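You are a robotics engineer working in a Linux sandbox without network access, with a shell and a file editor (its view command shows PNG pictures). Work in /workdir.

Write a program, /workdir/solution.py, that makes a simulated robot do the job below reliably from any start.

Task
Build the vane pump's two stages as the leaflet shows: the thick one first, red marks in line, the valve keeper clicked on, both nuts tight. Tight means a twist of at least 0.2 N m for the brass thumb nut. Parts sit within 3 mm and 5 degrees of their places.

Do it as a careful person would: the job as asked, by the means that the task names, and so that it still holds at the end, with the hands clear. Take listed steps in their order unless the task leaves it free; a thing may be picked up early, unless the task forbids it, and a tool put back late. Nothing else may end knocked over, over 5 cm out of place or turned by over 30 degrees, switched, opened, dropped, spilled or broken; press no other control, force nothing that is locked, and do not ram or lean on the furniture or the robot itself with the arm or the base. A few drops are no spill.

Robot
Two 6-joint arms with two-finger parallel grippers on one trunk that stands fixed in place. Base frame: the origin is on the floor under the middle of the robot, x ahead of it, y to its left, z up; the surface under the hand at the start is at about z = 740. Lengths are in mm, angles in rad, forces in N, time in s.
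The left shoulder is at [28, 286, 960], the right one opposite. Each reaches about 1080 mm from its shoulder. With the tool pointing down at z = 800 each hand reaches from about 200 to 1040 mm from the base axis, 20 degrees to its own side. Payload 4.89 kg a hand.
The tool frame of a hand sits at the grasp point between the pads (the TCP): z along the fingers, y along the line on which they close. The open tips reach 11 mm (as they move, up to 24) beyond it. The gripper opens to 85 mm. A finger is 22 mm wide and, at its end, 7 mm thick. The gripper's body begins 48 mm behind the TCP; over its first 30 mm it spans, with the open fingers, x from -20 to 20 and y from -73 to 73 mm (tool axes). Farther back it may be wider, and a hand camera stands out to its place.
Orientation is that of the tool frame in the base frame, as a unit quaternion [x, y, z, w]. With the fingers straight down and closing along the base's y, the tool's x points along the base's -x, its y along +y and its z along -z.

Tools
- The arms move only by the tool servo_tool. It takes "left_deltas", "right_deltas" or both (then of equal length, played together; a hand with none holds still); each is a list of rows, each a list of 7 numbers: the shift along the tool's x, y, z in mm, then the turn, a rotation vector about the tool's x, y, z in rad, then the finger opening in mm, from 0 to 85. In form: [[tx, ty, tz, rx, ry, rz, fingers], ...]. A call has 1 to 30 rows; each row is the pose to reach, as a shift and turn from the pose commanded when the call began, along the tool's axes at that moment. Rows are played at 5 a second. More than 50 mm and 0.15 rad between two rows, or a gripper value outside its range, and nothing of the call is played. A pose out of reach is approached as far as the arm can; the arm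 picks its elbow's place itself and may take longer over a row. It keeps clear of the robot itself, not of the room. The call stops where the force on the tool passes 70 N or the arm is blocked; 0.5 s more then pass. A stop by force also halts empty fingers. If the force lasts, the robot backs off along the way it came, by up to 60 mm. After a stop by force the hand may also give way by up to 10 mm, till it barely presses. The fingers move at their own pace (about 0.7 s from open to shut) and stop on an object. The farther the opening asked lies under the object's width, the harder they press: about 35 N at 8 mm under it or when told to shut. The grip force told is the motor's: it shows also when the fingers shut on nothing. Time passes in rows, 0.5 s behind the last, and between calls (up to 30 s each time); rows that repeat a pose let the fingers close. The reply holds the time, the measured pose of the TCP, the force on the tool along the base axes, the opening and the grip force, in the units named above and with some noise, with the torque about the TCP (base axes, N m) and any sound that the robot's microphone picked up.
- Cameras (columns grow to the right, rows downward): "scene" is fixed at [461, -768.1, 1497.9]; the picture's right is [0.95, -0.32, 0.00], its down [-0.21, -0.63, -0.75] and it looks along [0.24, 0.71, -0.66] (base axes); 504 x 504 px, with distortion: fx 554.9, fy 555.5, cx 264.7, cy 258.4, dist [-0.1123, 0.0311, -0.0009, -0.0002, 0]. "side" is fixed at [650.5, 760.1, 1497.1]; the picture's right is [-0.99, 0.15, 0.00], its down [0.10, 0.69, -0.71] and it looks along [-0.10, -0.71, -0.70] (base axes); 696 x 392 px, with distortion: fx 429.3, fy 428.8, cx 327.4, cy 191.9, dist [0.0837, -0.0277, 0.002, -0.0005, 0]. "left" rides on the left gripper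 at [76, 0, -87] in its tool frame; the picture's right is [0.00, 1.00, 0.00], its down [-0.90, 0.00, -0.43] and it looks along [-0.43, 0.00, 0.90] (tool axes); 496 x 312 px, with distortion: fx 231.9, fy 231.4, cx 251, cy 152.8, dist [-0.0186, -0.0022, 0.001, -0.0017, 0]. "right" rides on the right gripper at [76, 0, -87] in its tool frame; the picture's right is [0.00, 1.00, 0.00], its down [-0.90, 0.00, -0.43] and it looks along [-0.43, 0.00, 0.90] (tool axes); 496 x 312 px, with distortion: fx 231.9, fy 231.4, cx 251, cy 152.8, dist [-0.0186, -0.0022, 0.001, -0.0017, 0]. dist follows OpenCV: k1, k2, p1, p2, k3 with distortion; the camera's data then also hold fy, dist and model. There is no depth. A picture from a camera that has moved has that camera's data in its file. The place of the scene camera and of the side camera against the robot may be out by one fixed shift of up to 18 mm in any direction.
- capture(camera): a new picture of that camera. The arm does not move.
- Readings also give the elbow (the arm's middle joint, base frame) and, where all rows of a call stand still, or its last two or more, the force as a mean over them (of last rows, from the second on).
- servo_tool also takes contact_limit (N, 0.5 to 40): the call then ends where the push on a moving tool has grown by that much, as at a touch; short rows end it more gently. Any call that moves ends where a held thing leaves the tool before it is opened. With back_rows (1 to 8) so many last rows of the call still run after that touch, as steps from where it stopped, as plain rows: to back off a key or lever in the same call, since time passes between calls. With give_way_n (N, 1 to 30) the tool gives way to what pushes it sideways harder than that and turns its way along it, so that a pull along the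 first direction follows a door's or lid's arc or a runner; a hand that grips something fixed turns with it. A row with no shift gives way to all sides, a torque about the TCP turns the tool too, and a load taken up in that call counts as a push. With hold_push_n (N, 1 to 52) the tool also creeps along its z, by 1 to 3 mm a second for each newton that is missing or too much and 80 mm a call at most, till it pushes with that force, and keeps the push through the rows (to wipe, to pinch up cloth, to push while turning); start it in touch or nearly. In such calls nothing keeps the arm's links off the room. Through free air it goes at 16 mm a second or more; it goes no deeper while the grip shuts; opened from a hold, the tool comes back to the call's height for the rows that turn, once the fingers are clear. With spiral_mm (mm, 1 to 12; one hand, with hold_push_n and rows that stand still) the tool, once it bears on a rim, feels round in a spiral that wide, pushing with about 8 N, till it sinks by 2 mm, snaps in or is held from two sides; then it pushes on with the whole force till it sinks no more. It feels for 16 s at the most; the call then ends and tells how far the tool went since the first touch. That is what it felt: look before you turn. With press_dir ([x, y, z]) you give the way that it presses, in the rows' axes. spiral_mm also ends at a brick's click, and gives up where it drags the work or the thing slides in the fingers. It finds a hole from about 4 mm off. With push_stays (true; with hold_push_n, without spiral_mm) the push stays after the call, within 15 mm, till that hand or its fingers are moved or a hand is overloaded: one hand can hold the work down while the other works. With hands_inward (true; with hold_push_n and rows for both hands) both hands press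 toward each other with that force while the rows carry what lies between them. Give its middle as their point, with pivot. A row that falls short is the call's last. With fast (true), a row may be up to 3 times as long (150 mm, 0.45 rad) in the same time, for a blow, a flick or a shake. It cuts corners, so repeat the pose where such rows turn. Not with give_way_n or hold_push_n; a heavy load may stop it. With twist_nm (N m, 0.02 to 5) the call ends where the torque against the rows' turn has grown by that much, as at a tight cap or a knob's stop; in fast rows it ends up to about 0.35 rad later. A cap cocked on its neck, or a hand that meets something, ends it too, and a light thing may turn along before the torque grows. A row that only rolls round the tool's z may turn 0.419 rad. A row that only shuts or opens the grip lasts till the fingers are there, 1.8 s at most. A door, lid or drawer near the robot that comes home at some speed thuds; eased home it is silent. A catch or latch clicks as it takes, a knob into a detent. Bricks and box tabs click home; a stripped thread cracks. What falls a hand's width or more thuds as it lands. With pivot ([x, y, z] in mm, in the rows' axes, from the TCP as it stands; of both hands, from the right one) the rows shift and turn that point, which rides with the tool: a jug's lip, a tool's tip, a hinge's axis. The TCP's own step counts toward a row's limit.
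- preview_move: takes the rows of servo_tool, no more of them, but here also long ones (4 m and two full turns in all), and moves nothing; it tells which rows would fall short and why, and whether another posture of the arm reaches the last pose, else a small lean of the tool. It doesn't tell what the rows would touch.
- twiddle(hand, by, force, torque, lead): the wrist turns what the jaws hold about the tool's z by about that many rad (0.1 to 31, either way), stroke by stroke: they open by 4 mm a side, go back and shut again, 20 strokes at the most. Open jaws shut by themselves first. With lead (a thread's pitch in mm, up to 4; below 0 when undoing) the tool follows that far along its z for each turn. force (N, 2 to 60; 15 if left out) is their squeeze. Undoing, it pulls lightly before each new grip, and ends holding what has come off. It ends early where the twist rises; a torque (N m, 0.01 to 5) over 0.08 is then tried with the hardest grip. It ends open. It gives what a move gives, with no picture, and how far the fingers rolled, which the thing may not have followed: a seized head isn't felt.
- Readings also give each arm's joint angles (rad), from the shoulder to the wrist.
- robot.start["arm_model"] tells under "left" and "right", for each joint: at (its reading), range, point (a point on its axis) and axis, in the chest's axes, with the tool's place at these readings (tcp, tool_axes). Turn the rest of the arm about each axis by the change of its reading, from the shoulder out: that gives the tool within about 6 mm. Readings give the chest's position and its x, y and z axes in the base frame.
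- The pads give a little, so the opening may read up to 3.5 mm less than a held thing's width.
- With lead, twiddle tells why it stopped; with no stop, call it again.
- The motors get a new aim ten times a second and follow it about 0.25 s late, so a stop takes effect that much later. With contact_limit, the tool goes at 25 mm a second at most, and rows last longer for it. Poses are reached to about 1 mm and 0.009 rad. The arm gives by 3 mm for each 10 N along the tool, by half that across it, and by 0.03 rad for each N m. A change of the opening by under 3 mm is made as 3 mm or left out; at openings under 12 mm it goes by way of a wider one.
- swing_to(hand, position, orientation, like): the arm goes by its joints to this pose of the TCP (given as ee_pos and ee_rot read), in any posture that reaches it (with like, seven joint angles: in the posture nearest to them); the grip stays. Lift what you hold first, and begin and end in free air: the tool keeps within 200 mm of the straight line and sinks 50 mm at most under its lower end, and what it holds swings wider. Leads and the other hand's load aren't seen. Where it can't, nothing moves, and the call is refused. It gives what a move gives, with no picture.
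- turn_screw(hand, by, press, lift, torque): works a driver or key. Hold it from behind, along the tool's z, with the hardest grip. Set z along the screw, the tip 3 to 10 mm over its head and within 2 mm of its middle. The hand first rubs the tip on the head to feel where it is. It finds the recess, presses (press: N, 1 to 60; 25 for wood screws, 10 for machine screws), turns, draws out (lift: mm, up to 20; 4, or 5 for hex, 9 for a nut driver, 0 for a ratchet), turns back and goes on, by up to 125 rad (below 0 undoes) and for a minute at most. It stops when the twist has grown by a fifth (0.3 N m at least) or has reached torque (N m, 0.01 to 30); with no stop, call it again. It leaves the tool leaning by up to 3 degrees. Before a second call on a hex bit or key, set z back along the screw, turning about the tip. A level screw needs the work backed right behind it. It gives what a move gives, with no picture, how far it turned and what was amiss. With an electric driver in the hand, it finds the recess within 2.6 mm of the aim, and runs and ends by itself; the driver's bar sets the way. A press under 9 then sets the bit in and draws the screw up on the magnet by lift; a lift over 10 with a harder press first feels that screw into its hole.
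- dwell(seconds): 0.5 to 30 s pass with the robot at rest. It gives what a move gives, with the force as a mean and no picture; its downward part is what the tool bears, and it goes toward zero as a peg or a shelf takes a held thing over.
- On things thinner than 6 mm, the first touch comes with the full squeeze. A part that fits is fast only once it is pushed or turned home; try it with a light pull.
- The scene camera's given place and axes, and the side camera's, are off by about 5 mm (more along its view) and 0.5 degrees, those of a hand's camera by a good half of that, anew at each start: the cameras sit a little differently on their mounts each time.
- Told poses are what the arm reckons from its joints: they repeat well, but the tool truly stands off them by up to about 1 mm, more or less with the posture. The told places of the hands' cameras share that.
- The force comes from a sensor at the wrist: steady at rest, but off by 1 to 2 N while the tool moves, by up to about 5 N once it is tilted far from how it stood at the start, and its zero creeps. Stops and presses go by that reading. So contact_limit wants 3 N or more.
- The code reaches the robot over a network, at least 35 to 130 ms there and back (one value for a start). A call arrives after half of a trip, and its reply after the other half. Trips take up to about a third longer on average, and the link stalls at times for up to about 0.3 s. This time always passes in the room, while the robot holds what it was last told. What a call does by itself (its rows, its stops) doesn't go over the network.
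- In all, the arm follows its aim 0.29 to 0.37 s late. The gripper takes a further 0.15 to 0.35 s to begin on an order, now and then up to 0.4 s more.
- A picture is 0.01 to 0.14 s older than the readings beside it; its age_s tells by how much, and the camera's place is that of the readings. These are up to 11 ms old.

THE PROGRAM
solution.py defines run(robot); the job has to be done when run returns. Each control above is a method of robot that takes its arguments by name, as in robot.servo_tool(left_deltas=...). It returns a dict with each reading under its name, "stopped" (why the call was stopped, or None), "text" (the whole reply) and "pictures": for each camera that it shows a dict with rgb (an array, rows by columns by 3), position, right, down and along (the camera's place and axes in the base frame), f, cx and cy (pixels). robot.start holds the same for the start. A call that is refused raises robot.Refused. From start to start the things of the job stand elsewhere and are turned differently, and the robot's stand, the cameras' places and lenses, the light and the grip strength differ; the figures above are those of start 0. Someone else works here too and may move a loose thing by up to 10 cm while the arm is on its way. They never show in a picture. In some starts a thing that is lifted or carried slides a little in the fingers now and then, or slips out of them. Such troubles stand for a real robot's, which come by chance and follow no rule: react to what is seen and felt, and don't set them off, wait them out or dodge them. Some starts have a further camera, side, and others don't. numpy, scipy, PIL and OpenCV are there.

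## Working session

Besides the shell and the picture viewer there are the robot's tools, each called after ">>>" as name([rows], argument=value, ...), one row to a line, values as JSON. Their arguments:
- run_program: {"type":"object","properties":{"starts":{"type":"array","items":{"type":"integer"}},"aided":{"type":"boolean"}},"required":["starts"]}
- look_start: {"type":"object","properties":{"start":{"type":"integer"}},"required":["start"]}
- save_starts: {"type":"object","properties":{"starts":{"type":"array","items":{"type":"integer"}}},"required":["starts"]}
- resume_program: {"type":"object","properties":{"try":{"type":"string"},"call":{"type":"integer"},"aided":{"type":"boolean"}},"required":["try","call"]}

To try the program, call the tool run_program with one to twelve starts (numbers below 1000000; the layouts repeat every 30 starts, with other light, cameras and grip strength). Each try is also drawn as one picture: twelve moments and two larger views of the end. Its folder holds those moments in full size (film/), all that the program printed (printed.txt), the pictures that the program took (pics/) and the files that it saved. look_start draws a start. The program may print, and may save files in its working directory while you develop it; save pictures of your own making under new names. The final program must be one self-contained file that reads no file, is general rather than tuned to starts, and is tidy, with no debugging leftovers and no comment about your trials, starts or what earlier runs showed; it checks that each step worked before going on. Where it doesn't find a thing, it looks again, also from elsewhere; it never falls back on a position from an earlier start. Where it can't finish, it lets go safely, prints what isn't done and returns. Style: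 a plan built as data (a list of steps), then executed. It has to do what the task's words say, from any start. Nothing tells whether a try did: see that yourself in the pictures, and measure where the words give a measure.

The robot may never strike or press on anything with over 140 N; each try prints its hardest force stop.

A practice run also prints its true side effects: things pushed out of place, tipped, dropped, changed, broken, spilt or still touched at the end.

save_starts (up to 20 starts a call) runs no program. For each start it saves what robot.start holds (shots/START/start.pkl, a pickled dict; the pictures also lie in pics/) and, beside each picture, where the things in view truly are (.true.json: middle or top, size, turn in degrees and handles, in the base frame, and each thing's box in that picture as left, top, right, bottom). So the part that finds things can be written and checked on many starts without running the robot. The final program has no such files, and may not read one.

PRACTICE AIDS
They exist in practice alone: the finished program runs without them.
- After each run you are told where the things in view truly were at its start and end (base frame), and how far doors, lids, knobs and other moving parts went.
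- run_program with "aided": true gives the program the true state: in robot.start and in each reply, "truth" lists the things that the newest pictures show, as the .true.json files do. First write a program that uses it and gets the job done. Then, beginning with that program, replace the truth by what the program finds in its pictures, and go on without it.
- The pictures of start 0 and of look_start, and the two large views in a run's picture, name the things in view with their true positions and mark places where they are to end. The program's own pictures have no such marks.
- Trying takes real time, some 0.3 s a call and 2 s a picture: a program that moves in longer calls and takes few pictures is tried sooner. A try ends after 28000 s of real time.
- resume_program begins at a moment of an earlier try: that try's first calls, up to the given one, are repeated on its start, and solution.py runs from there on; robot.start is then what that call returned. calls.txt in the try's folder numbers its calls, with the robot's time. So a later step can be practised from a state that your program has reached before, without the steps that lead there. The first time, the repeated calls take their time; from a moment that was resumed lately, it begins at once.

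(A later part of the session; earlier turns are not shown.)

```bash
cd /workdir && cat src/10_geom.py src/20_view.py
```

```text
import itertools
from contextlib import suppress
from dataclasses import dataclass
from functools import cache, cached_property
from typing import NamedTuple

import cv2
import numpy as np
from numpy.linalg import inv, norm
from scipy import ndimage
from scipy.spatial.transform import Rotation

TABLE = 740.0
X, Y, Z = np.eye(3)


# ---------------------------------------------------------------- poses (4 x 4 matrices)

def shift(x=0.0, y=0.0, z=0.0):
    pose = np.eye(4)
    pose[:3, 3] = x, y, z
    return pose


def turn(vector):
    pose = np.eye(4)
    pose[:3, :3] = Rotation.from_rotvec(vector).as_matrix()
    return pose


def placed(x, y, z, yaw=0.0):
    return shift(x, y, z) @ turn(yaw * Z)


def raised(pose, by):
    return shift(0, 0, by) @ pose


def at_height(pose, z):
    return raised(pose, z - pose[2, 3])


def facing(x, z):
    """The turned pose with these axes."""
    pose = np.eye(4)
    pose[:3, :3] = np.c_[x, np.cross(z, x), z]
    return pose


def apart(first, second):
    """Distance and angle between two poses."""
    return norm(first[:3, 3] - second[:3, 3]), norm(turn_of(inv(first) @ second))


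def carry(pose, points):
    return np.asarray(points, float) @ pose[:3, :3].T + pose[:3, 3]


def nudged(pose, twist, about):
    """The pose, turned about a point and shifted, both along the base axes."""
    return shift(*(about + twist[:3])) @ turn(twist[3:]) @ shift(*-about) @ pose


def turn_of(pose):
    return Rotation.from_matrix(pose[:3, :3]).as_rotvec()


def yaw_of(pose):
    return np.arctan2(pose[1, 0], pose[0, 0])


def wrap(angle):
    return (angle + np.pi) % (2 * np.pi) - np.pi


def unit(vector):
    return vector / (norm(vector, axis=-1, keepdims=True) + 1e-9)


DOWN = turn(np.pi * Y)


# ---------------------------------------------------------------- shapes

class Solid(NamedTuple):
    """A prism along z: a rectangle of half sizes a, b whose corners have the radius r."""
    a: float
    b: float
    r: float
    z0: float
    z1: float
    x: float = 0.0
    y: float = 0.0

    def across(self, points):
        """Signed distance from the outline, seen along z."""
        u = abs(points[..., 0] - self.x) - self.a + self.r
        v = abs(points[..., 1] - self.y) - self.b + self.r
        return np.hypot(u.clip(0), v.clip(0)) + np.maximum(u, v).clip(None, 0) - self.r

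    def distance(self, points):
        across, along = self.across(points), np.maximum(self.z0 - points[..., 2], points[..., 2] - self.z1)
        return np.hypot(across.clip(0), along.clip(0)) + np.maximum(across, along).clip(None, 0)

    def farthest(self, direction):
        return (self.x, self.y) + np.sign(direction) * (self.a - self.r, self.b - self.r) + self.r * direction

    def corners(self):
        return np.array(list(itertools.product(
            (self.x - self.a, self.x + self.a), (self.y - self.b, self.y + self.b), (self.z0, self.z1))))

    def hides(self, points, eye):
        way = eye - points + 1e-9
        low, high = self.corners()[[0, -1]]
        first, second = (low + 0.05 - points) / way, (high - 0.05 - points) / way
        enter = np.minimum(first, second).max(1).clip(0)
        leave = np.maximum(first, second).min(1).clip(None, 1)
        along = np.linspace(enter, leave, 7)[..., None]
        return (enter < leave) & (self.across(points + along * way).min(0) < -0.1)


def disc(r, z0, z1, x=0.0, y=0.0):
    return Solid(r, r, r, z0, z1, x, y)


def block(x0, x1, y0, y1, z0, z1):
    return Solid(abs(x1 - x0) / 2, abs(y1 - y0) / 2, 0.3, z0, z1, (x0 + x1) / 2, (y0 + y1) / 2)


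@cache
def outline(solid):
    """Evenly spaced points of a solid's outline, and the outward directions there."""
    angles = (np.arange(200) + 0.5) * np.pi / 100
    path = solid.farthest(np.c_[np.cos(angles), np.sin(angles)])
    path = np.vstack([path, path[:1]])
    length = np.r_[0, norm(np.diff(path, axis=0), axis=1).cumsum()]
    count = 4 * round(np.sqrt(length[-1]) * 1.1)
    at = (np.arange(count) + 0.5) * length[-1] / count
    points = np.c_[np.interp(at, length, path[:, 0]), np.interp(at, length, path[:, 1])]
    outward = np.c_[[solid.across(points + step) - solid.across(points - step) for step in 0.05 * np.eye(2)]].T
    return points, unit(outward)


@dataclass(frozen=True)
class Shape:
    """Solids, and holes or prints of which only the rims are seen."""
    solids: tuple
    holes: tuple = ()
    notches: tuple = ()

    @cached_property
    def height(self):
        return max(solid.z1 for solid in self.solids)

    @cached_property
    def middle(self):
        return np.array([0, 0, self.solids[0].z1 / 2])

    @cached_property
    def radius(self):
        return max(np.hypot(abs(s.x) + s.a - s.r, abs(s.y) + s.b - s.r) + s.r for s in self.solids)

    @cached_property
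    def skin(self):
        """Points on the solids' walls."""
        return np.vstack([np.c_[outline(solid)[0], np.full(len(outline(solid)[0]), z)] for solid in self.solids
                          for z in np.linspace(solid.z0, solid.z1, int((solid.z1 - solid.z0) / 15) + 2)])

    @cached_property
    def rims(self):
        """Each rim's solid, points, outward directions and whether a wall stands under it."""
        rims = []
        for solid in self.solids + self.holes + self.notches:
            points, outward = outline(solid)
            keep = np.ones(len(points), bool)
            if solid in self.notches:
                keep = self.solids[0].across(points) < -0.7
            elif solid in self.solids:
                for notch in self.notches:
                    keep &= notch.across(points) > 0.7
            rims.append((solid, points[keep], outward[keep], solid in self.solids))
        return rims

    def on_top(self, points):
        """Which of the points, seen along z, lie on the first solid's top face."""
        first = self.solids[0]
        taken = [solid.across(points) < 0 for solid in self.solids + self.holes + self.notches
                 if solid != first and solid.z1 >= first.z1]
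        return (first.across(points) < 0) & ~np.any(taken, axis=0)

    @cached_property
    def face(self):
        """Points on that top face, away from its rims."""
        first = self.solids[0]
        grid = np.dstack(np.meshgrid(*(np.linspace(-half, half, 9) * 0.85 for half in (first.a, first.b))))
        grid = (grid + (first.x, first.y))[self.on_top(grid + (first.x, first.y))]
        return np.c_[grid, np.full(len(grid), first.z1)]

    def edges(self, eye):
        """Points and directions of the edges that an eye at this place sees."""
        points, along = [], []
        for solid, rim, outward, walled in self.rims:
            sight = eye[:2] - rim
            wall = (sight * outward).sum(1) * (solid.z1 - solid.z0) * walled
            broad = wall > 1.8 * norm(eye - (solid.x, solid.y, solid.z1))
            for z, facing in ((solid.z1, eye[2] > solid.z1), (solid.z0, eye[2] < solid.z0)):
                keep = broad | facing
                points.append(np.c_[rim, np.full(len(rim), z)][keep])
                along.append(np.c_[-outward[:, 1], outward[:, 0], np.zeros(len(rim))][keep])
            if broad.any():
                count = max(2, round(np.sqrt(solid.z1 - solid.z0) * 1.5))
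                heights = solid.z0 + (np.arange(count) + 0.5) / count * (solid.z1 - solid.z0)
                for side in (1, -1):
                    flank = np.array([solid.x, solid.y])
                    for _ in range(3):
                        flank = solid.farthest(unit(flank - eye[:2])[::-1] * (side, -side))
                    points.append(np.c_[np.tile(flank, (count, 1)), heights])
                    along.append(np.tile(Z, (count, 1)))
        points, along = np.vstack(points), np.vstack(along)
        seen = ~self.hides(points, eye)
        return points[seen], along[seen]

    def hides(self, points, eye):
        return np.any([solid.hides(points, eye) for solid in self.solids], axis=0)


class Body(NamedTuple):
    shape: Shape
    pose: np.ndarray

    @property
    def middle(self):
        return carry(self.pose, self.shape.middle)

    @property
    def skin(self):
        return carry(self.pose, self.shape.skin)

    @property
    def face(self):
        """Points of the first solid that show its colour from above: on its top, or half way along if it lies on its side."""
        first = self.shape.solids[0]
        return carry(self.pose, self.shape.face - (first.z1 - first.z0) * (1 - np.round(self.pose[2, 2])) / 2 * Z)

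    @property
    def deck(self):
        """The height of the first solid's top, on which other things may come to lie."""
        return self.pose[2, 3] + self.shape.solids[0].z1

    def beside(self, point):
        """How far a point lies outside that solid's outline."""
        return self.shape.solids[0].across(carry(inv(self.pose), point))

    def hides(self, points, eye):
        back = inv(self.pose)
        return self.shape.hides(carry(back, points), carry(back, eye))

    def distance(self, points, far=40.0):
        """Signed distance of the nearest of the points, up to far."""
        points, skin = carry(inv(self.pose), points), self.shape.skin
        points = points[((points > skin.min(0) - far) & (points < skin.max(0) + far)).all(1)]
        return min(solid.distance(points).min(initial=far) for solid in self.shape.solids) if len(points) else far

    def gap(self, others, far=40.0):
        """The least room between this body and the others, up to far."""
        skin, least = self.skin, far
        for other in others:
            if norm(skin - other.pose[:3, 3], axis=1).min() < np.hypot(other.shape.radius, other.shape.height) + far:
                least = min(least, other.distance(skin, far), self.distance(other.skin, far))
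        return least


def tip_reach(opening):
    """How far the finger tips reach beyond the TCP; they swing on an arc."""
    return np.sqrt(57.15 ** 2 - (opening / 2 - 5.1) ** 2) - 32.2


@cache
def jaws(opening):
    """Pads, fingers, links and palm in the tool frame."""
    tip, half = tip_reach(opening), opening / 2
    fingers = (block(-wide, wide, side * half, side * (half + thick), back, front) for side in (1, -1)
               for wide, thick, back, front in ((11, 7, tip - 12, tip), (11, 14, tip - 42, tip - 12), (14, 32, -48, tip - 42)))
    return Shape((*fingers, block(-15.5, 15.5, -73, 73, -62, -48)))


@cache
def gripper(opening):
    """The jaws with the hand's body, its camera and the wrist."""
    return Shape((*jaws(opening).solids, block(-20, 20, -73, 73, -78, -62), Solid(38, 60, 36, -170, -78),
                  block(45, 100, -24, 24, -125, -70), disc(60, -300, -170)))


# ---------------------------------------------------------------- pictures

class View:
    """A hand camera's picture with the hand's state when it was taken."""

    def __init__(self, hand, picture):
        self.hand, self.rgb = hand, picture["rgb"]
        self.told = shift(*picture["position"])
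        self.told[:3, :3] = Rotation.from_matrix(np.c_[picture["right"], picture["down"], picture["along"]]).as_matrix()
        self.opening = round(hand.opening)
        self.focal = np.array([picture["f"], picture.get("fy", picture["f"])])
        self.centre = np.array([picture["cx"], picture["cy"]])
        self.dist = np.array(picture.get("dist", [0.0] * 5), float)

    @property
    def pose(self):
        return self.hand.frame @ self.told @ self.hand.mount

    @property
    def tool(self):
        return self.hand.frame @ self.told @ inv(CAMERA)

    @property
    def eye(self):
        return self.pose[:3, 3]

    def project(self, points):
        local = carry(inv(self.pose), points)
        depth = local[..., 2].clip(1)
        x, y = (local[..., 0] / depth).clip(-2, 2), (local[..., 1] / depth).clip(-2, 2)
        k1, k2, p1, p2, k3 = self.dist
        r = x * x + y * y
        scale = 1 + r * (k1 + r * (k2 + r * k3))
        bent = np.stack([x * scale + 2 * p1 * x * y + p2 * (r + 2 * x * x),
                         y * scale + 2 * p2 * x * y + p1 * (r + 2 * y * y)], -1)
        return bent * self.focal + self.centre

    def inside(self, pixels):
        return ((pixels > 3) & (pixels < np.array(self.rgb.shape[1::-1]) - 4)).all(-1)

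    def sees(self, points, others=()):
        seen = self.inside(self.project(points)) & ~Body(jaws(self.opening), self.tool).hides(points, self.eye)
        for body in others:
            seen &= ~body.hides(points + Z, self.eye)
        return seen

    @cached_property
    def smooth(self):
        return cv2.GaussianBlur(self.rgb.astype(np.float32), (0, 0), 0.6)

    @cached_property
    def faint(self):
        """For each pixel, the slope of brightness that grain and soft shadows reach."""
        grey = self.smooth.mean(2)
        grain = np.median(abs(cv2.Sobel(grey, -1, 1, 0, scale=1 / 8)))
        return 2.0 * grain + 0.02 * cv2.GaussianBlur(grey, (0, 0), 2)

    @cached_property
    def grain_of_edges(self):
        """For each pixel, a vector of length 0 to 1 at twice the angle of the edge there."""
        gx, gy = (cv2.Sobel(self.smooth, -1, *order, scale=1 / 8) for order in ((1, 0), (0, 1)))
        xx, yy, xy = (gx * gx).mean(2), (gy * gy).mean(2), (gx * gy).mean(2)
        power = xx + yy
        strongest = cv2.dilate(power, np.ones((5, 5), np.uint8))
        return np.dstack([yy - xx, -2 * xy]) / (0.7 * power + 0.3 * strongest + self.faint ** 2)[..., None]

    @cached_property
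    def open_sight(self):
        """For each pixel, 1 where the fingers leave the sight free."""
        free = np.pad(np.ones(np.array(self.rgb.shape[:2]) - 4, np.float32), 2)
        for solid in jaws(self.opening).solids:
            corners = self.project(carry(self.tool, solid.corners())).astype(np.int32)
            cv2.fillConvexPoly(free, cv2.convexHull(corners), 0)
        return cv2.erode(free, np.ones((9, 9), np.uint8), borderValue=1)

    @cached_property
    def tint(self):
        """For each pixel, its hue as a vector, and its brightness; both against the grey table."""
        def against(grey):
            red, green, blue = np.moveaxis(self.smooth / grey, 2, 0)
            bright = (red + green + blue) / 3
            return np.dstack([np.dstack([red - (green + blue) / 2, 0.87 * (green - blue)]) / (bright + 0.15)[..., None], bright])

        grey = np.float32([128, 128, 128])
        for limit in (0.25, 0.12, 0.08):
            grey = np.median(self.smooth[(norm(against(grey)[..., :2], axis=2) < limit) & (self.open_sight > 0)], axis=0)
        return against(grey)

    def forget(self, earlier):
        """Blinds the view to the edges that an earlier one from the same place shows too."""
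        table = [(self.eye[0] + ahead, self.eye[1] + aside, TABLE + 10) for ahead in (0, 100, 200) for aside in (-150, 0, 150)]
        mapping = cv2.findHomography(earlier.project(table), self.project(table))[0]
        before = cv2.warpPerspective(earlier.smooth, mapping, self.rgb.shape[1::-1], borderMode=cv2.BORDER_REPLICATE)
        now, before = (np.log(image + 12) for image in (self.smooth, before))
        before += cv2.GaussianBlur(now - before, (0, 0), 12)
        around = np.ones((3, 3), np.uint8)
        change = np.maximum(now - cv2.dilate(before, around), cv2.erode(before, around) - now).clip(0).max(2)
        change = cv2.dilate(cv2.GaussianBlur(change, (0, 0), 1.2), np.ones((7, 7), np.uint8))
        self.grain_of_edges = self.grain_of_edges * (change / (np.median(change) + 0.01) - 1.5).clip(0, 1)[..., None]

    def edges(self, body, others=()):
        """The body's visible edge points in the base frame, and their directions."""
        points, along = body.shape.edges(carry(inv(body.pose), self.eye))
        points, along = carry(body.pose, points), along @ body.pose[:3, :3].T
        seen = self.sees(points, others)
        return points[seen], along[seen]

    def agreement(self, points, along):
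        """How well the picture's edges run along the given ones, point by point."""
        pixels = self.project(points)
        way = unit(self.project(points + 0.2 * along) - pixels)
        found = sample(self.grain_of_edges, pixels)
        return found[..., 0] * (way[..., 0] ** 2 - way[..., 1] ** 2) + found[..., 1] * 2 * way[..., 0] * way[..., 1]

    def nearest_edges(self, pixels, normals, reach):
        """Distance along each normal to the best edge within reach, and how distinct that is."""
        steps = np.arange(-reach - 1, reach + 1.01, 0.25)
        strip = sample(self.smooth, pixels[:, None] + steps[:, None] * normals[:, None], cv2.INTER_CUBIC)
        slope, steps = norm(strip[:, 4:] - strip[:, :-4], axis=2) / np.sqrt(3), steps[2:-2]
        before, at, after = slope[:, :-2], slope[:, 1:-1], slope[:, 2:]
        merit = at * ((at >= before) & (at >= after)) * np.exp(-(steps[1:-1] / reach) ** 2)
        best = np.arange(len(pixels)), merit.argmax(1)
        between = 0.5 * (before - after)[best] / np.minimum((before - 2 * at + after)[best], -1e-6)
        strength = at[best] ** 2 * (merit[best] > 0)
        return (steps[1:-1][best[1]] + 0.25 * between.clip(-1, 1),
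                strength / (strength + 4 * sample(self.faint, pixels) ** 2 + 1e-6))


def sample(image, pixels, method=cv2.INTER_LINEAR):
    flat = pixels.reshape(-1, 2).astype(np.float32)
    padded = np.pad(flat, ((0, 1024 - len(flat) % 1024), (0, 0))).reshape(-1, 1024, 2)
    values = cv2.remap(image, padded, None, method).reshape(-1, *image.shape[2:])
    return values[:len(flat)].reshape(pixels.shape[:-1] + image.shape[2:])


def match(views, body, others=()):
    """The share of the body's edges that the views bear out."""
    found = np.concatenate([view.agreement(*view.edges(body, others)) for view in views])
    return found.sum() / max(len(found), 12)


def freedom(shifts=(), turns=()):
    """The ways in which a pose may be out: shifts and turns, each as long as is likely."""
    return np.array([[*way, 0, 0, 0] for way in shifts] + [[0, 0, 0, *way] for way in turns], float).T


ON_TABLE = freedom((5 * X, 5 * Y, 0.3 * Z), (0.2 * Z,))
ANY_WAY = freedom((5 * X, 5 * Y, 5 * Z), (0.3 * X, 0.3 * Y, 0.3 * Z))
MOUNT_ERROR = np.array([3, 3, 3, 0.005, 0.005, 0.005])


def refine(views, body, free=ON_TABLE, others=(), reaches=(4, 3, 2, 1.5, 1.5), calibrate=False):
    """Draws the body's edges onto those of the views. With calibrate, the camera's mount gives too."""
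    count = free.shape[1]
    state = np.zeros(count + 6 * calibrate)
    hand, start, mount = views[0].hand, body, views[0].hand.mount
    for reach in reaches:
        slopes, misses, weights = [], [], []
        for view in views:
            points, along = view.edges(body, others)
            pixels = view.project(points)
            normals = unit(view.project(points + 0.2 * along) - pixels)[:, ::-1] * (1, -1)
            miss, weight = view.nearest_edges(pixels, normals, reach)
            pull = np.stack([((view.project(points + 0.1 * axis) - pixels) * normals).sum(1) for axis in (X, Y, Z)], 1) * 10
            slope = np.c_[pull, np.cross(points - body.middle, pull)] @ free
            if calibrate:
                axes = view.pose[:3, :3]
                slope = np.c_[slope, -np.c_[pull @ axes, np.cross(points - view.eye, pull) @ axes] * MOUNT_ERROR]
            slopes.append(slope), misses.append(miss), weights.append(weight)
        slope, miss, weight = np.vstack(slopes), np.concatenate(misses), np.concatenate(weights)
        step = np.zeros_like(state)
        for scale in reach * np.array([1, 0.5, 0.3, 0.25]):
            trust = weight / (1 + ((miss - slope @ step) / scale) ** 2) / reach ** 2 * 4
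            step = np.linalg.solve(slope.T * trust @ slope + np.eye(len(state)), slope.T @ (trust * miss) - state)
        state += step
        body = Body(body.shape, nudged(start.pose, free @ state[:count], start.middle))
        if calibrate:
            hand.mount = mount @ nudged(np.eye(4), state[count:] * MOUNT_ERROR, np.zeros(3))
    return body
```

```bash
cd /workdir && cat src/30_parts.py src/35_search.py
```

```text
# ---------------------------------------------------------------- the pump and its parts
# The pump's frame lies on the table under the housing: x toward the inlet port, the red marks at -y.

STUD, STUD_TOP, SHAFT_Y, SHAFT_TOP, PIN_Y, PORT_X, BED_TOP = 36.0, 138.0, 3.5, 91.0, -17.0, 82.0, 10.0


class Colour(NamedTuple):
    """A hue and its spread in degrees with its least strength; or, with no hue, a grey."""
    hue: float = None
    spread: float = 0.0
    strength: float = 0.0
    darkest: float = 0.0
    brightest: float = 9.0


GREY, BLACK, WHITE = Colour(), Colour(brightest=0.7), Colour(darkest=1.4)
RED, BROWN, BRASS = Colour(3, 7, 0.5), Colour(18, 7, 0.35), Colour(47, 12, 0.35)
GREEN, TEAL, BLUE = Colour(138, 14, 0.25), Colour(190, 18, 0.13), Colour(215, 14, 0.4)


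class Kind(NamedTuple):
    """A sort of thing: its looks, the turn after which it looks the same, the heights it may stand at
    and the turns about x and y by which it may have fallen over."""
    name: str
    shape: Shape
    colour: Colour
    period: float = 0.0
    floors: tuple = (0,)
    falls: tuple = ()
    marked: bool = False

    @property
    def alike(self):
        """The turns about its axis after which it looks the same from above."""
        return [turn(yaw * Z) for yaw in np.arange(0, 6.2, self.period or np.pi / 6)]

    @property
    def turns(self):
        """Those of them that make no difference to the pump."""
        return self.alike[:1] if self.marked else self.alike

    @property
    def reversible(self):
        """Whether it is the same either way up."""
        return UPSIDE_DOWN not in self.falls


ON_SIDE, ON_EDGE, UPSIDE_DOWN = (np.pi / 2, 0), (0, np.pi / 2), (np.pi, 0)


def toppled(*angles):
    """The falls of a round part whose ends differ."""
    return *((sign * angle, 0) for angle in angles for sign in (1, -1)), UPSIDE_DOWN


def plate(height, hole, *more):
    return Shape((Solid(46, 29, 16, 0, height), *more),
                 (disc(3.7, 0, height, STUD), disc(3.7, 0, height, -STUD), hole))


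def rotor(height):
    return Shape((disc(17.9, 0, height),), (Solid(4, 5.5, 3.2, 0, height),),
                 (block(7.8, 20, -3, 3, 0, height), block(-20, -7.8, -3, 3, 0, height)))


def ring(radius, bore, height, *more):
    return Shape((disc(radius, max([0] + [solid.z1 for solid in more]), height), *more), (disc(bore, 0, height),))


PUMP = Kind("pump base", Shape(
    (Solid(120, 55, 1, BED_TOP - 0.1, BED_TOP, 15), Solid(50, 29, 16, BED_TOP, 28), disc(14, BED_TOP, 30, PORT_X),
     block(50, 70, -8, 8, BED_TOP, 24.5),
     disc(2.9, 28, STUD_TOP, STUD), disc(2.9, 28, STUD_TOP, -STUD), Solid(3.5, 5, 2.5, 28, SHAFT_TOP, 0, SHAFT_Y)),
    (disc(9, BED_TOP, 30, PORT_X), block(-55, 55, -50.2, -35.8, BED_TOP, BED_TOP + 0.3))), TEAL, 2 * np.pi)
MARGIN = Kind("leaflet's lower margin", Shape((block(-210, 210, -5, 5, 0, 3),)), WHITE, np.pi)
LEAFLET = Shape((block(-225, 225, -4, 8, 0, 300),))
VANE_BLOCK = Kind("vane block", Shape((block(-85, 85, -25, 25, 0, 14),),
                                      tuple(block(x - 7, x + 7, -3.5, 3.5, 8, 14) for x in (-60, -20, 20, 60))), GREY, np.pi)
BAFFLE_REST = Shape((block(-40, 40, -25, 25, 0, 3), *(block(x - 3.5, x + 3.5, -25, 25, 3, 14) for x in (-24, 24))))

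THICK_STATOR = Kind("thick stator", plate(26, disc(22, 0, 26)), GREY, np.pi, falls=(ON_SIDE,), marked=True)
THIN_STATOR = Kind("thin stator", plate(18, disc(22, 0, 18)), GREY, np.pi, falls=(ON_SIDE,), marked=True)
MIDDLE_PLATE = Kind("middle plate", plate(10, disc(6.25, 0, 10, 0, SHAFT_Y)), BLACK, 2 * np.pi)
END_PLATE = Kind("end plate", plate(12, disc(6.25, 0, 12, 0, SHAFT_Y), disc(2.5, 12, 30, 0, PIN_Y)), GREY, 2 * np.pi)
BAFFLE = Kind("oil baffle", Shape((Solid(49, 22, 8, 0, 4),), (disc(3.7, 0, 4, STUD), disc(3.7, 0, 4, -STUD))),
              BLUE, np.pi, (14, 0))
THICK_ROTOR = Kind("thick rotor", rotor(25.6), GREY, np.pi, falls=(ON_SIDE, ON_EDGE))
THIN_ROTOR = Kind("thin rotor", rotor(17.6), GREY, np.pi, falls=(ON_SIDE, ON_EDGE))
LONG_VANE = Kind("long vane", Shape((block(-6, 6, -2.5, 2.5, 0, 25),)), BROWN, np.pi, (8, 0), (ON_SIDE, ON_EDGE))
SHORT_VANE = Kind("short vane", Shape((block(-6, 6, -2.5, 2.5, 0, 17),)), BROWN, np.pi, falls=(ON_SIDE, ON_EDGE))
VALVE = Kind("exhaust valve", ring(6, 3, 11, disc(9.5, 0, 2.5)), GREEN, falls=toppled(1.94))
KEEPER = Kind("valve keeper", Shape((disc(6.9, 0, 10.6), disc(5.6, 10.6, 12)), (disc(3, 0, 0.1),)), RED, falls=toppled(np.pi / 2))
SLEEVE = Kind("spacer sleeve", ring(7, 3.8, 26), GREY, falls=(ON_SIDE,))
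NUT = Kind("thumb nut", ring(12.8, 3.1, 16, disc(6.5, 0, 5)), BRASS, falls=toppled(0.66, np.pi / 2))
STRAINER = Kind("inlet strainer", ring(11, 6.7, 30, disc(8, 0, 20)), BRASS, falls=toppled(1.43))
KINDS = (THICK_STATOR, THIN_STATOR, MIDDLE_PLATE, END_PLATE, BAFFLE, THICK_ROTOR, THIN_ROTOR,
         LONG_VANE, SHORT_VANE, VALVE, KEEPER, SLEEVE, NUT, STRAINER)


# ---------------------------------------------------------------- searching the table

def likeness(tint, colour):
    """From 0 to 1, how well tints suit a colour: a hue in degrees with its least strength, or a grey."""
    strength = norm(tint[..., :2], axis=-1)
    if colour.hue is None:
        plain = (2 - strength / 0.14).clip(0, 1)
        return plain * (1 - np.maximum(colour.darkest - tint[..., 2], tint[..., 2] - colour.brightest) / 0.3).clip(0, 1)
    off = abs(wrap(np.arctan2(tint[..., 1], tint[..., 0]) - np.radians(colour.hue)))
    return (strength / colour.strength * 1.5 - 0.5).clip(0, 1) * (2 - off / np.radians(colour.spread)).clip(0, 1)


def from_above(views, grid, colour):
    """The views laid onto a level grid of points: two layers for the edges' run and one for the colour."""
    total, weight = np.zeros((*grid.shape[:2], 3), np.float32), np.full(grid.shape[:2], 1e-9, np.float32)
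    for view in views:
        coarse = grid[::8, ::8]
        shown = np.argwhere(view.inside(view.project(coarse)) & (norm(coarse - view.eye, axis=2) < 1.8 * (view.eye[2] - TABLE)))
        if len(shown) == 0:
            continue
        patch = tuple(slice(max(0, 8 * low - 8), 8 * high + 8) for low, high in zip(shown.min(0), shown.max(0)))
        pixels = view.project(grid[patch]).astype(np.float32)
        by_x, by_y = np.gradient(pixels.view(np.complex64)[..., 0])
        straight, mirrored = (by_x - 1j * by_y).conj(), -(by_x + 1j * by_y)
        trust = sample(view.open_sight, pixels) * abs((by_x.conj() * by_y).imag)
        run = np.ascontiguousarray(sample(view.grain_of_edges, pixels)).view(np.complex64)[..., 0]
        laid = straight ** 2 * run + 2 * straight * mirrored * abs(run) + mirrored ** 2 * run.conj()
        laid *= abs(run) / (abs(laid) + 1e-9)
        total[patch] += np.dstack([laid.real, laid.imag, sample(likeness(view.tint, colour), pixels)]) * trust[..., None]
        weight[patch] += trust
    return cv2.GaussianBlur(total / weight[..., None], (0, 0), 0.7)


@cache
def stencil(kind, yaw, step):
    """What from_above shows of a part's top face."""
    shape, half = kind.shape, int(kind.shape.radius / step) + 5
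    layers = np.zeros((2 * half + 1, 2 * half + 1, 3), np.float32)
    rims = [rim for rim in shape.rims if abs(rim[0].z1 - shape.solids[0].z1) < 1]
    axes = turn(yaw * Z)[:2, :2]
    points, outward = (np.vstack([rim[k] for rim in rims]) @ axes.T for k in (1, 2))
    angle = 2 * np.arctan2(outward[:, 1], outward[:, 0])
    cells = np.round(points / step).astype(int) + half
    np.add.at(layers, tuple(cells.T), np.c_[-np.cos(angle), -np.sin(angle), 0 * angle] / len(angle))
    grid = np.dstack(np.mgrid[-half:half + 1, -half:half + 1]) * step @ axes
    face, around = shape.on_top(grid), abs(shape.solids[0].across(grid) - 3.5 * step) < step
    layers[..., 2] = 0.4 * (face / face.sum() - around / around.sum() * 0.5 * (kind.colour.hue is not None))
    return layers


def search(views, kind, floor, middle, span, count=40):
    """The likeliest places of a part on a level floor, within span of the middle."""
    radius = kind.shape.radius
    step = float(np.clip(radius / 25, 1.2, 4))
    margin = stencil(kind, 0.0, step).shape[0] // 2
    axes = [centre + step * np.arange(-int(wide / step) - margin, int(wide / step) + margin + 1)
            for centre, wide in zip(middle, np.broadcast_to(span, 2))]
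    grid = np.stack(np.meshgrid(*axes, floor + kind.shape.solids[0].z1, indexing="ij"), -1)[:, :, 0]
    layers = from_above(views, grid, kind.colour)
    yaws = np.linspace(0, kind.period, int(kind.period * radius / step / 1.7) + 1, endpoint=False)
    best = best_yaw = -1
    for yaw in yaws:
        score = cv2.matchTemplate(layers, stencil(kind, yaw, step), cv2.TM_CCORR)
        best, best_yaw = np.maximum(best, score), np.where(score > best, yaw, best_yaw)
    peaks = np.argwhere(best == ndimage.maximum_filter(best, int(min(radius, 20) / step) * 2 + 1))
    peaks = peaks[np.argsort(-best[tuple(peaks.T)])[:count]]
    return [Body(kind.shape, placed(*grid[row + margin, column + margin, :2], floor, best_yaw[row, column]))
            for row, column in peaks]


@dataclass(eq=False)
class Part:
    """A loose part as it was seen, and how sure that is."""
    kind: Kind
    body: Body
    merit: float


def redness(view, body):
    """How much redder than the rest of that wall a stator is where its mark belongs."""
    wall = body.shape.solids[0]
    points = carry(body.pose, [[(x, -wall.b, share * wall.z1) for share in (0.3, 0.5, 0.7)] for x in range(-12, 13)])
    red = sample(view.tint, view.project(points))[..., 0].mean(1)
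    return red[8:-8].max() - np.median(red)


def judge(views, kind, body, others, free=ON_TABLE, reaches=(3, 2, 1.5, 1.5)):
    """Fits a guess to the nearest views that show it."""
    shown = [(view, view.sees(body.face, others)) for view in views]
    shown = sorted((pair for pair in shown if pair[1].mean() > 0.6), key=lambda pair: norm(pair[0].eye - body.middle))[:4]
    if not shown:
        return Part(kind, body, 0.0)
    views = [view for view, _ in shown]
    body = refine(views, body, free, others, reaches)
    colour = np.mean([likeness(sample(view.tint, view.project(body.face[seen])), kind.colour).mean() for view, seen in shown])
    return Part(kind, body, match(views, body, others) * min(1, colour / 0.7))


@cache
def rests(kind):
    """Each pose in which a part may lie on a floor at the origin, with the outline to search for."""
    found = [(np.eye(4), kind)]
    for fall in kind.falls:
        skin = carry(turn((*fall, 0)), kind.shape.skin)
        rest = shift(*-(skin.min(0) + np.ptp(skin, axis=0) * (0.5, 0.5, 0))) @ turn((*fall, 0))
        level = np.ptp(skin[:, 2]) * (0.65 if kind.shape.solids[0].r > 1 and fall != UPSIDE_DOWN else 1)
        outlines = []
        for solid in kind.shape.solids:
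            skin = carry(rest, Shape((solid,)).skin)[:, :2]
            half = np.ptp(skin, axis=0) / 2
            corner = np.clip(solid.r * abs(rest[2, 2]), 0.5, half.min())
            outlines.append(Solid(*half, corner, 0, level - 0.1 * len(outlines), *(skin.min(0) + half)))
        found.append((rest, Kind(kind.name, Shape(tuple(outlines)), kind.colour, np.pi)))
    return found


def guesses(views, kind, decks, middle, span, fallen=True):
    """Runs of likely poses, the best first: one for each way that the part may lie and each floor."""
    for rest, looks in rests(kind)[:None if fallen else 1]:
        for floor, deck in [(TABLE + floor, None) for floor in looks.floors] + [(deck.deck, deck) for deck in decks]:
            low, high = np.subtract(middle[:2], span), np.add(middle[:2], span)
            if deck:
                low, high = np.maximum(low, deck.skin[:, :2].min(0)), np.minimum(high, deck.skin[:, :2].max(0))
            if (low < high).all():
                yield [Body(kind.shape, body.pose @ rest) for body in search(views, looks, floor, (low + high) / 2, (high - low) / 2)
                       if not deck or deck.beside(body.middle) < 3]


def buried(body, others):
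    """Whether a body's core would lie inside or under one of the others."""
    core = 0.55 * body.middle + 0.45 * body.skin
    return any(other.distance(core) < 40 and other.hides(core, body.middle + 1000 * Z).mean() > 0.25 for other in others)


def overlap(first, second):
    """Whether two parts claim the same room."""
    return buried(first, [second]) or buried(second, [first])


def take_stock(views, kinds, decks, others, middle, span, fallen=False, taken=(), least=0.25):
    """The loose parts within span of the middle, where no room is taken. The big ones claim theirs first."""
    stock = []

    def free(body):
        return not (any(overlap(body, other) for other in (*taken, *(part.body for part in stock))) or buried(body, others))

    for smallest, biggest in ((40, 100), (15, 40), (0, 15)):
        seen = [judge(views, kind, body, others) for kind in kinds if smallest < kind.shape.radius <= biggest
                for bodies in guesses(views, kind, decks, middle, span, fallen)
                for body in itertools.islice(filter(free, bodies), 6)]
        for part in sorted(seen, key=lambda part: -part.merit):
            if part.merit > least and free(part.body):
                stock.append(part)
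    return stock


def identify(views, part, handicaps, decks, others):
    """The best reading of what lies at a part's place, and its lead over any quite different one.

    Each kind that it may be has its handicap, and level poses go before leaning ones.
    """
    def merit(seen):
        return seen.merit - handicaps[seen.kind] - 0.06 * (seen not in level) - buried(seen.body, others)

    def differs(seen):
        along = seen.body.pose[:3, 2] @ best.body.pose[:3, 2]
        return seen.kind != best.kind or (abs(along) if best.kind.reversible else along) < 0.8

    level = [judge(views, kind, body, others) for kind in handicaps
             for bodies in guesses(views, kind, decks, part.body.middle, 20) for body in bodies[:2] if not buried(body, others)]
    level = sorted(level, key=merit, reverse=True)
    tilted = [judge(views, seen.kind, seen.body, others, ANY_WAY, (6, 4, 4, 3, 2, 1.5, 1.5)) for seen in (*level[:5], part)]
    best = max(level + tilted, key=merit)
    return best, merit(best) - max(map(merit, filter(differs, level + tilted)), default=0)
```

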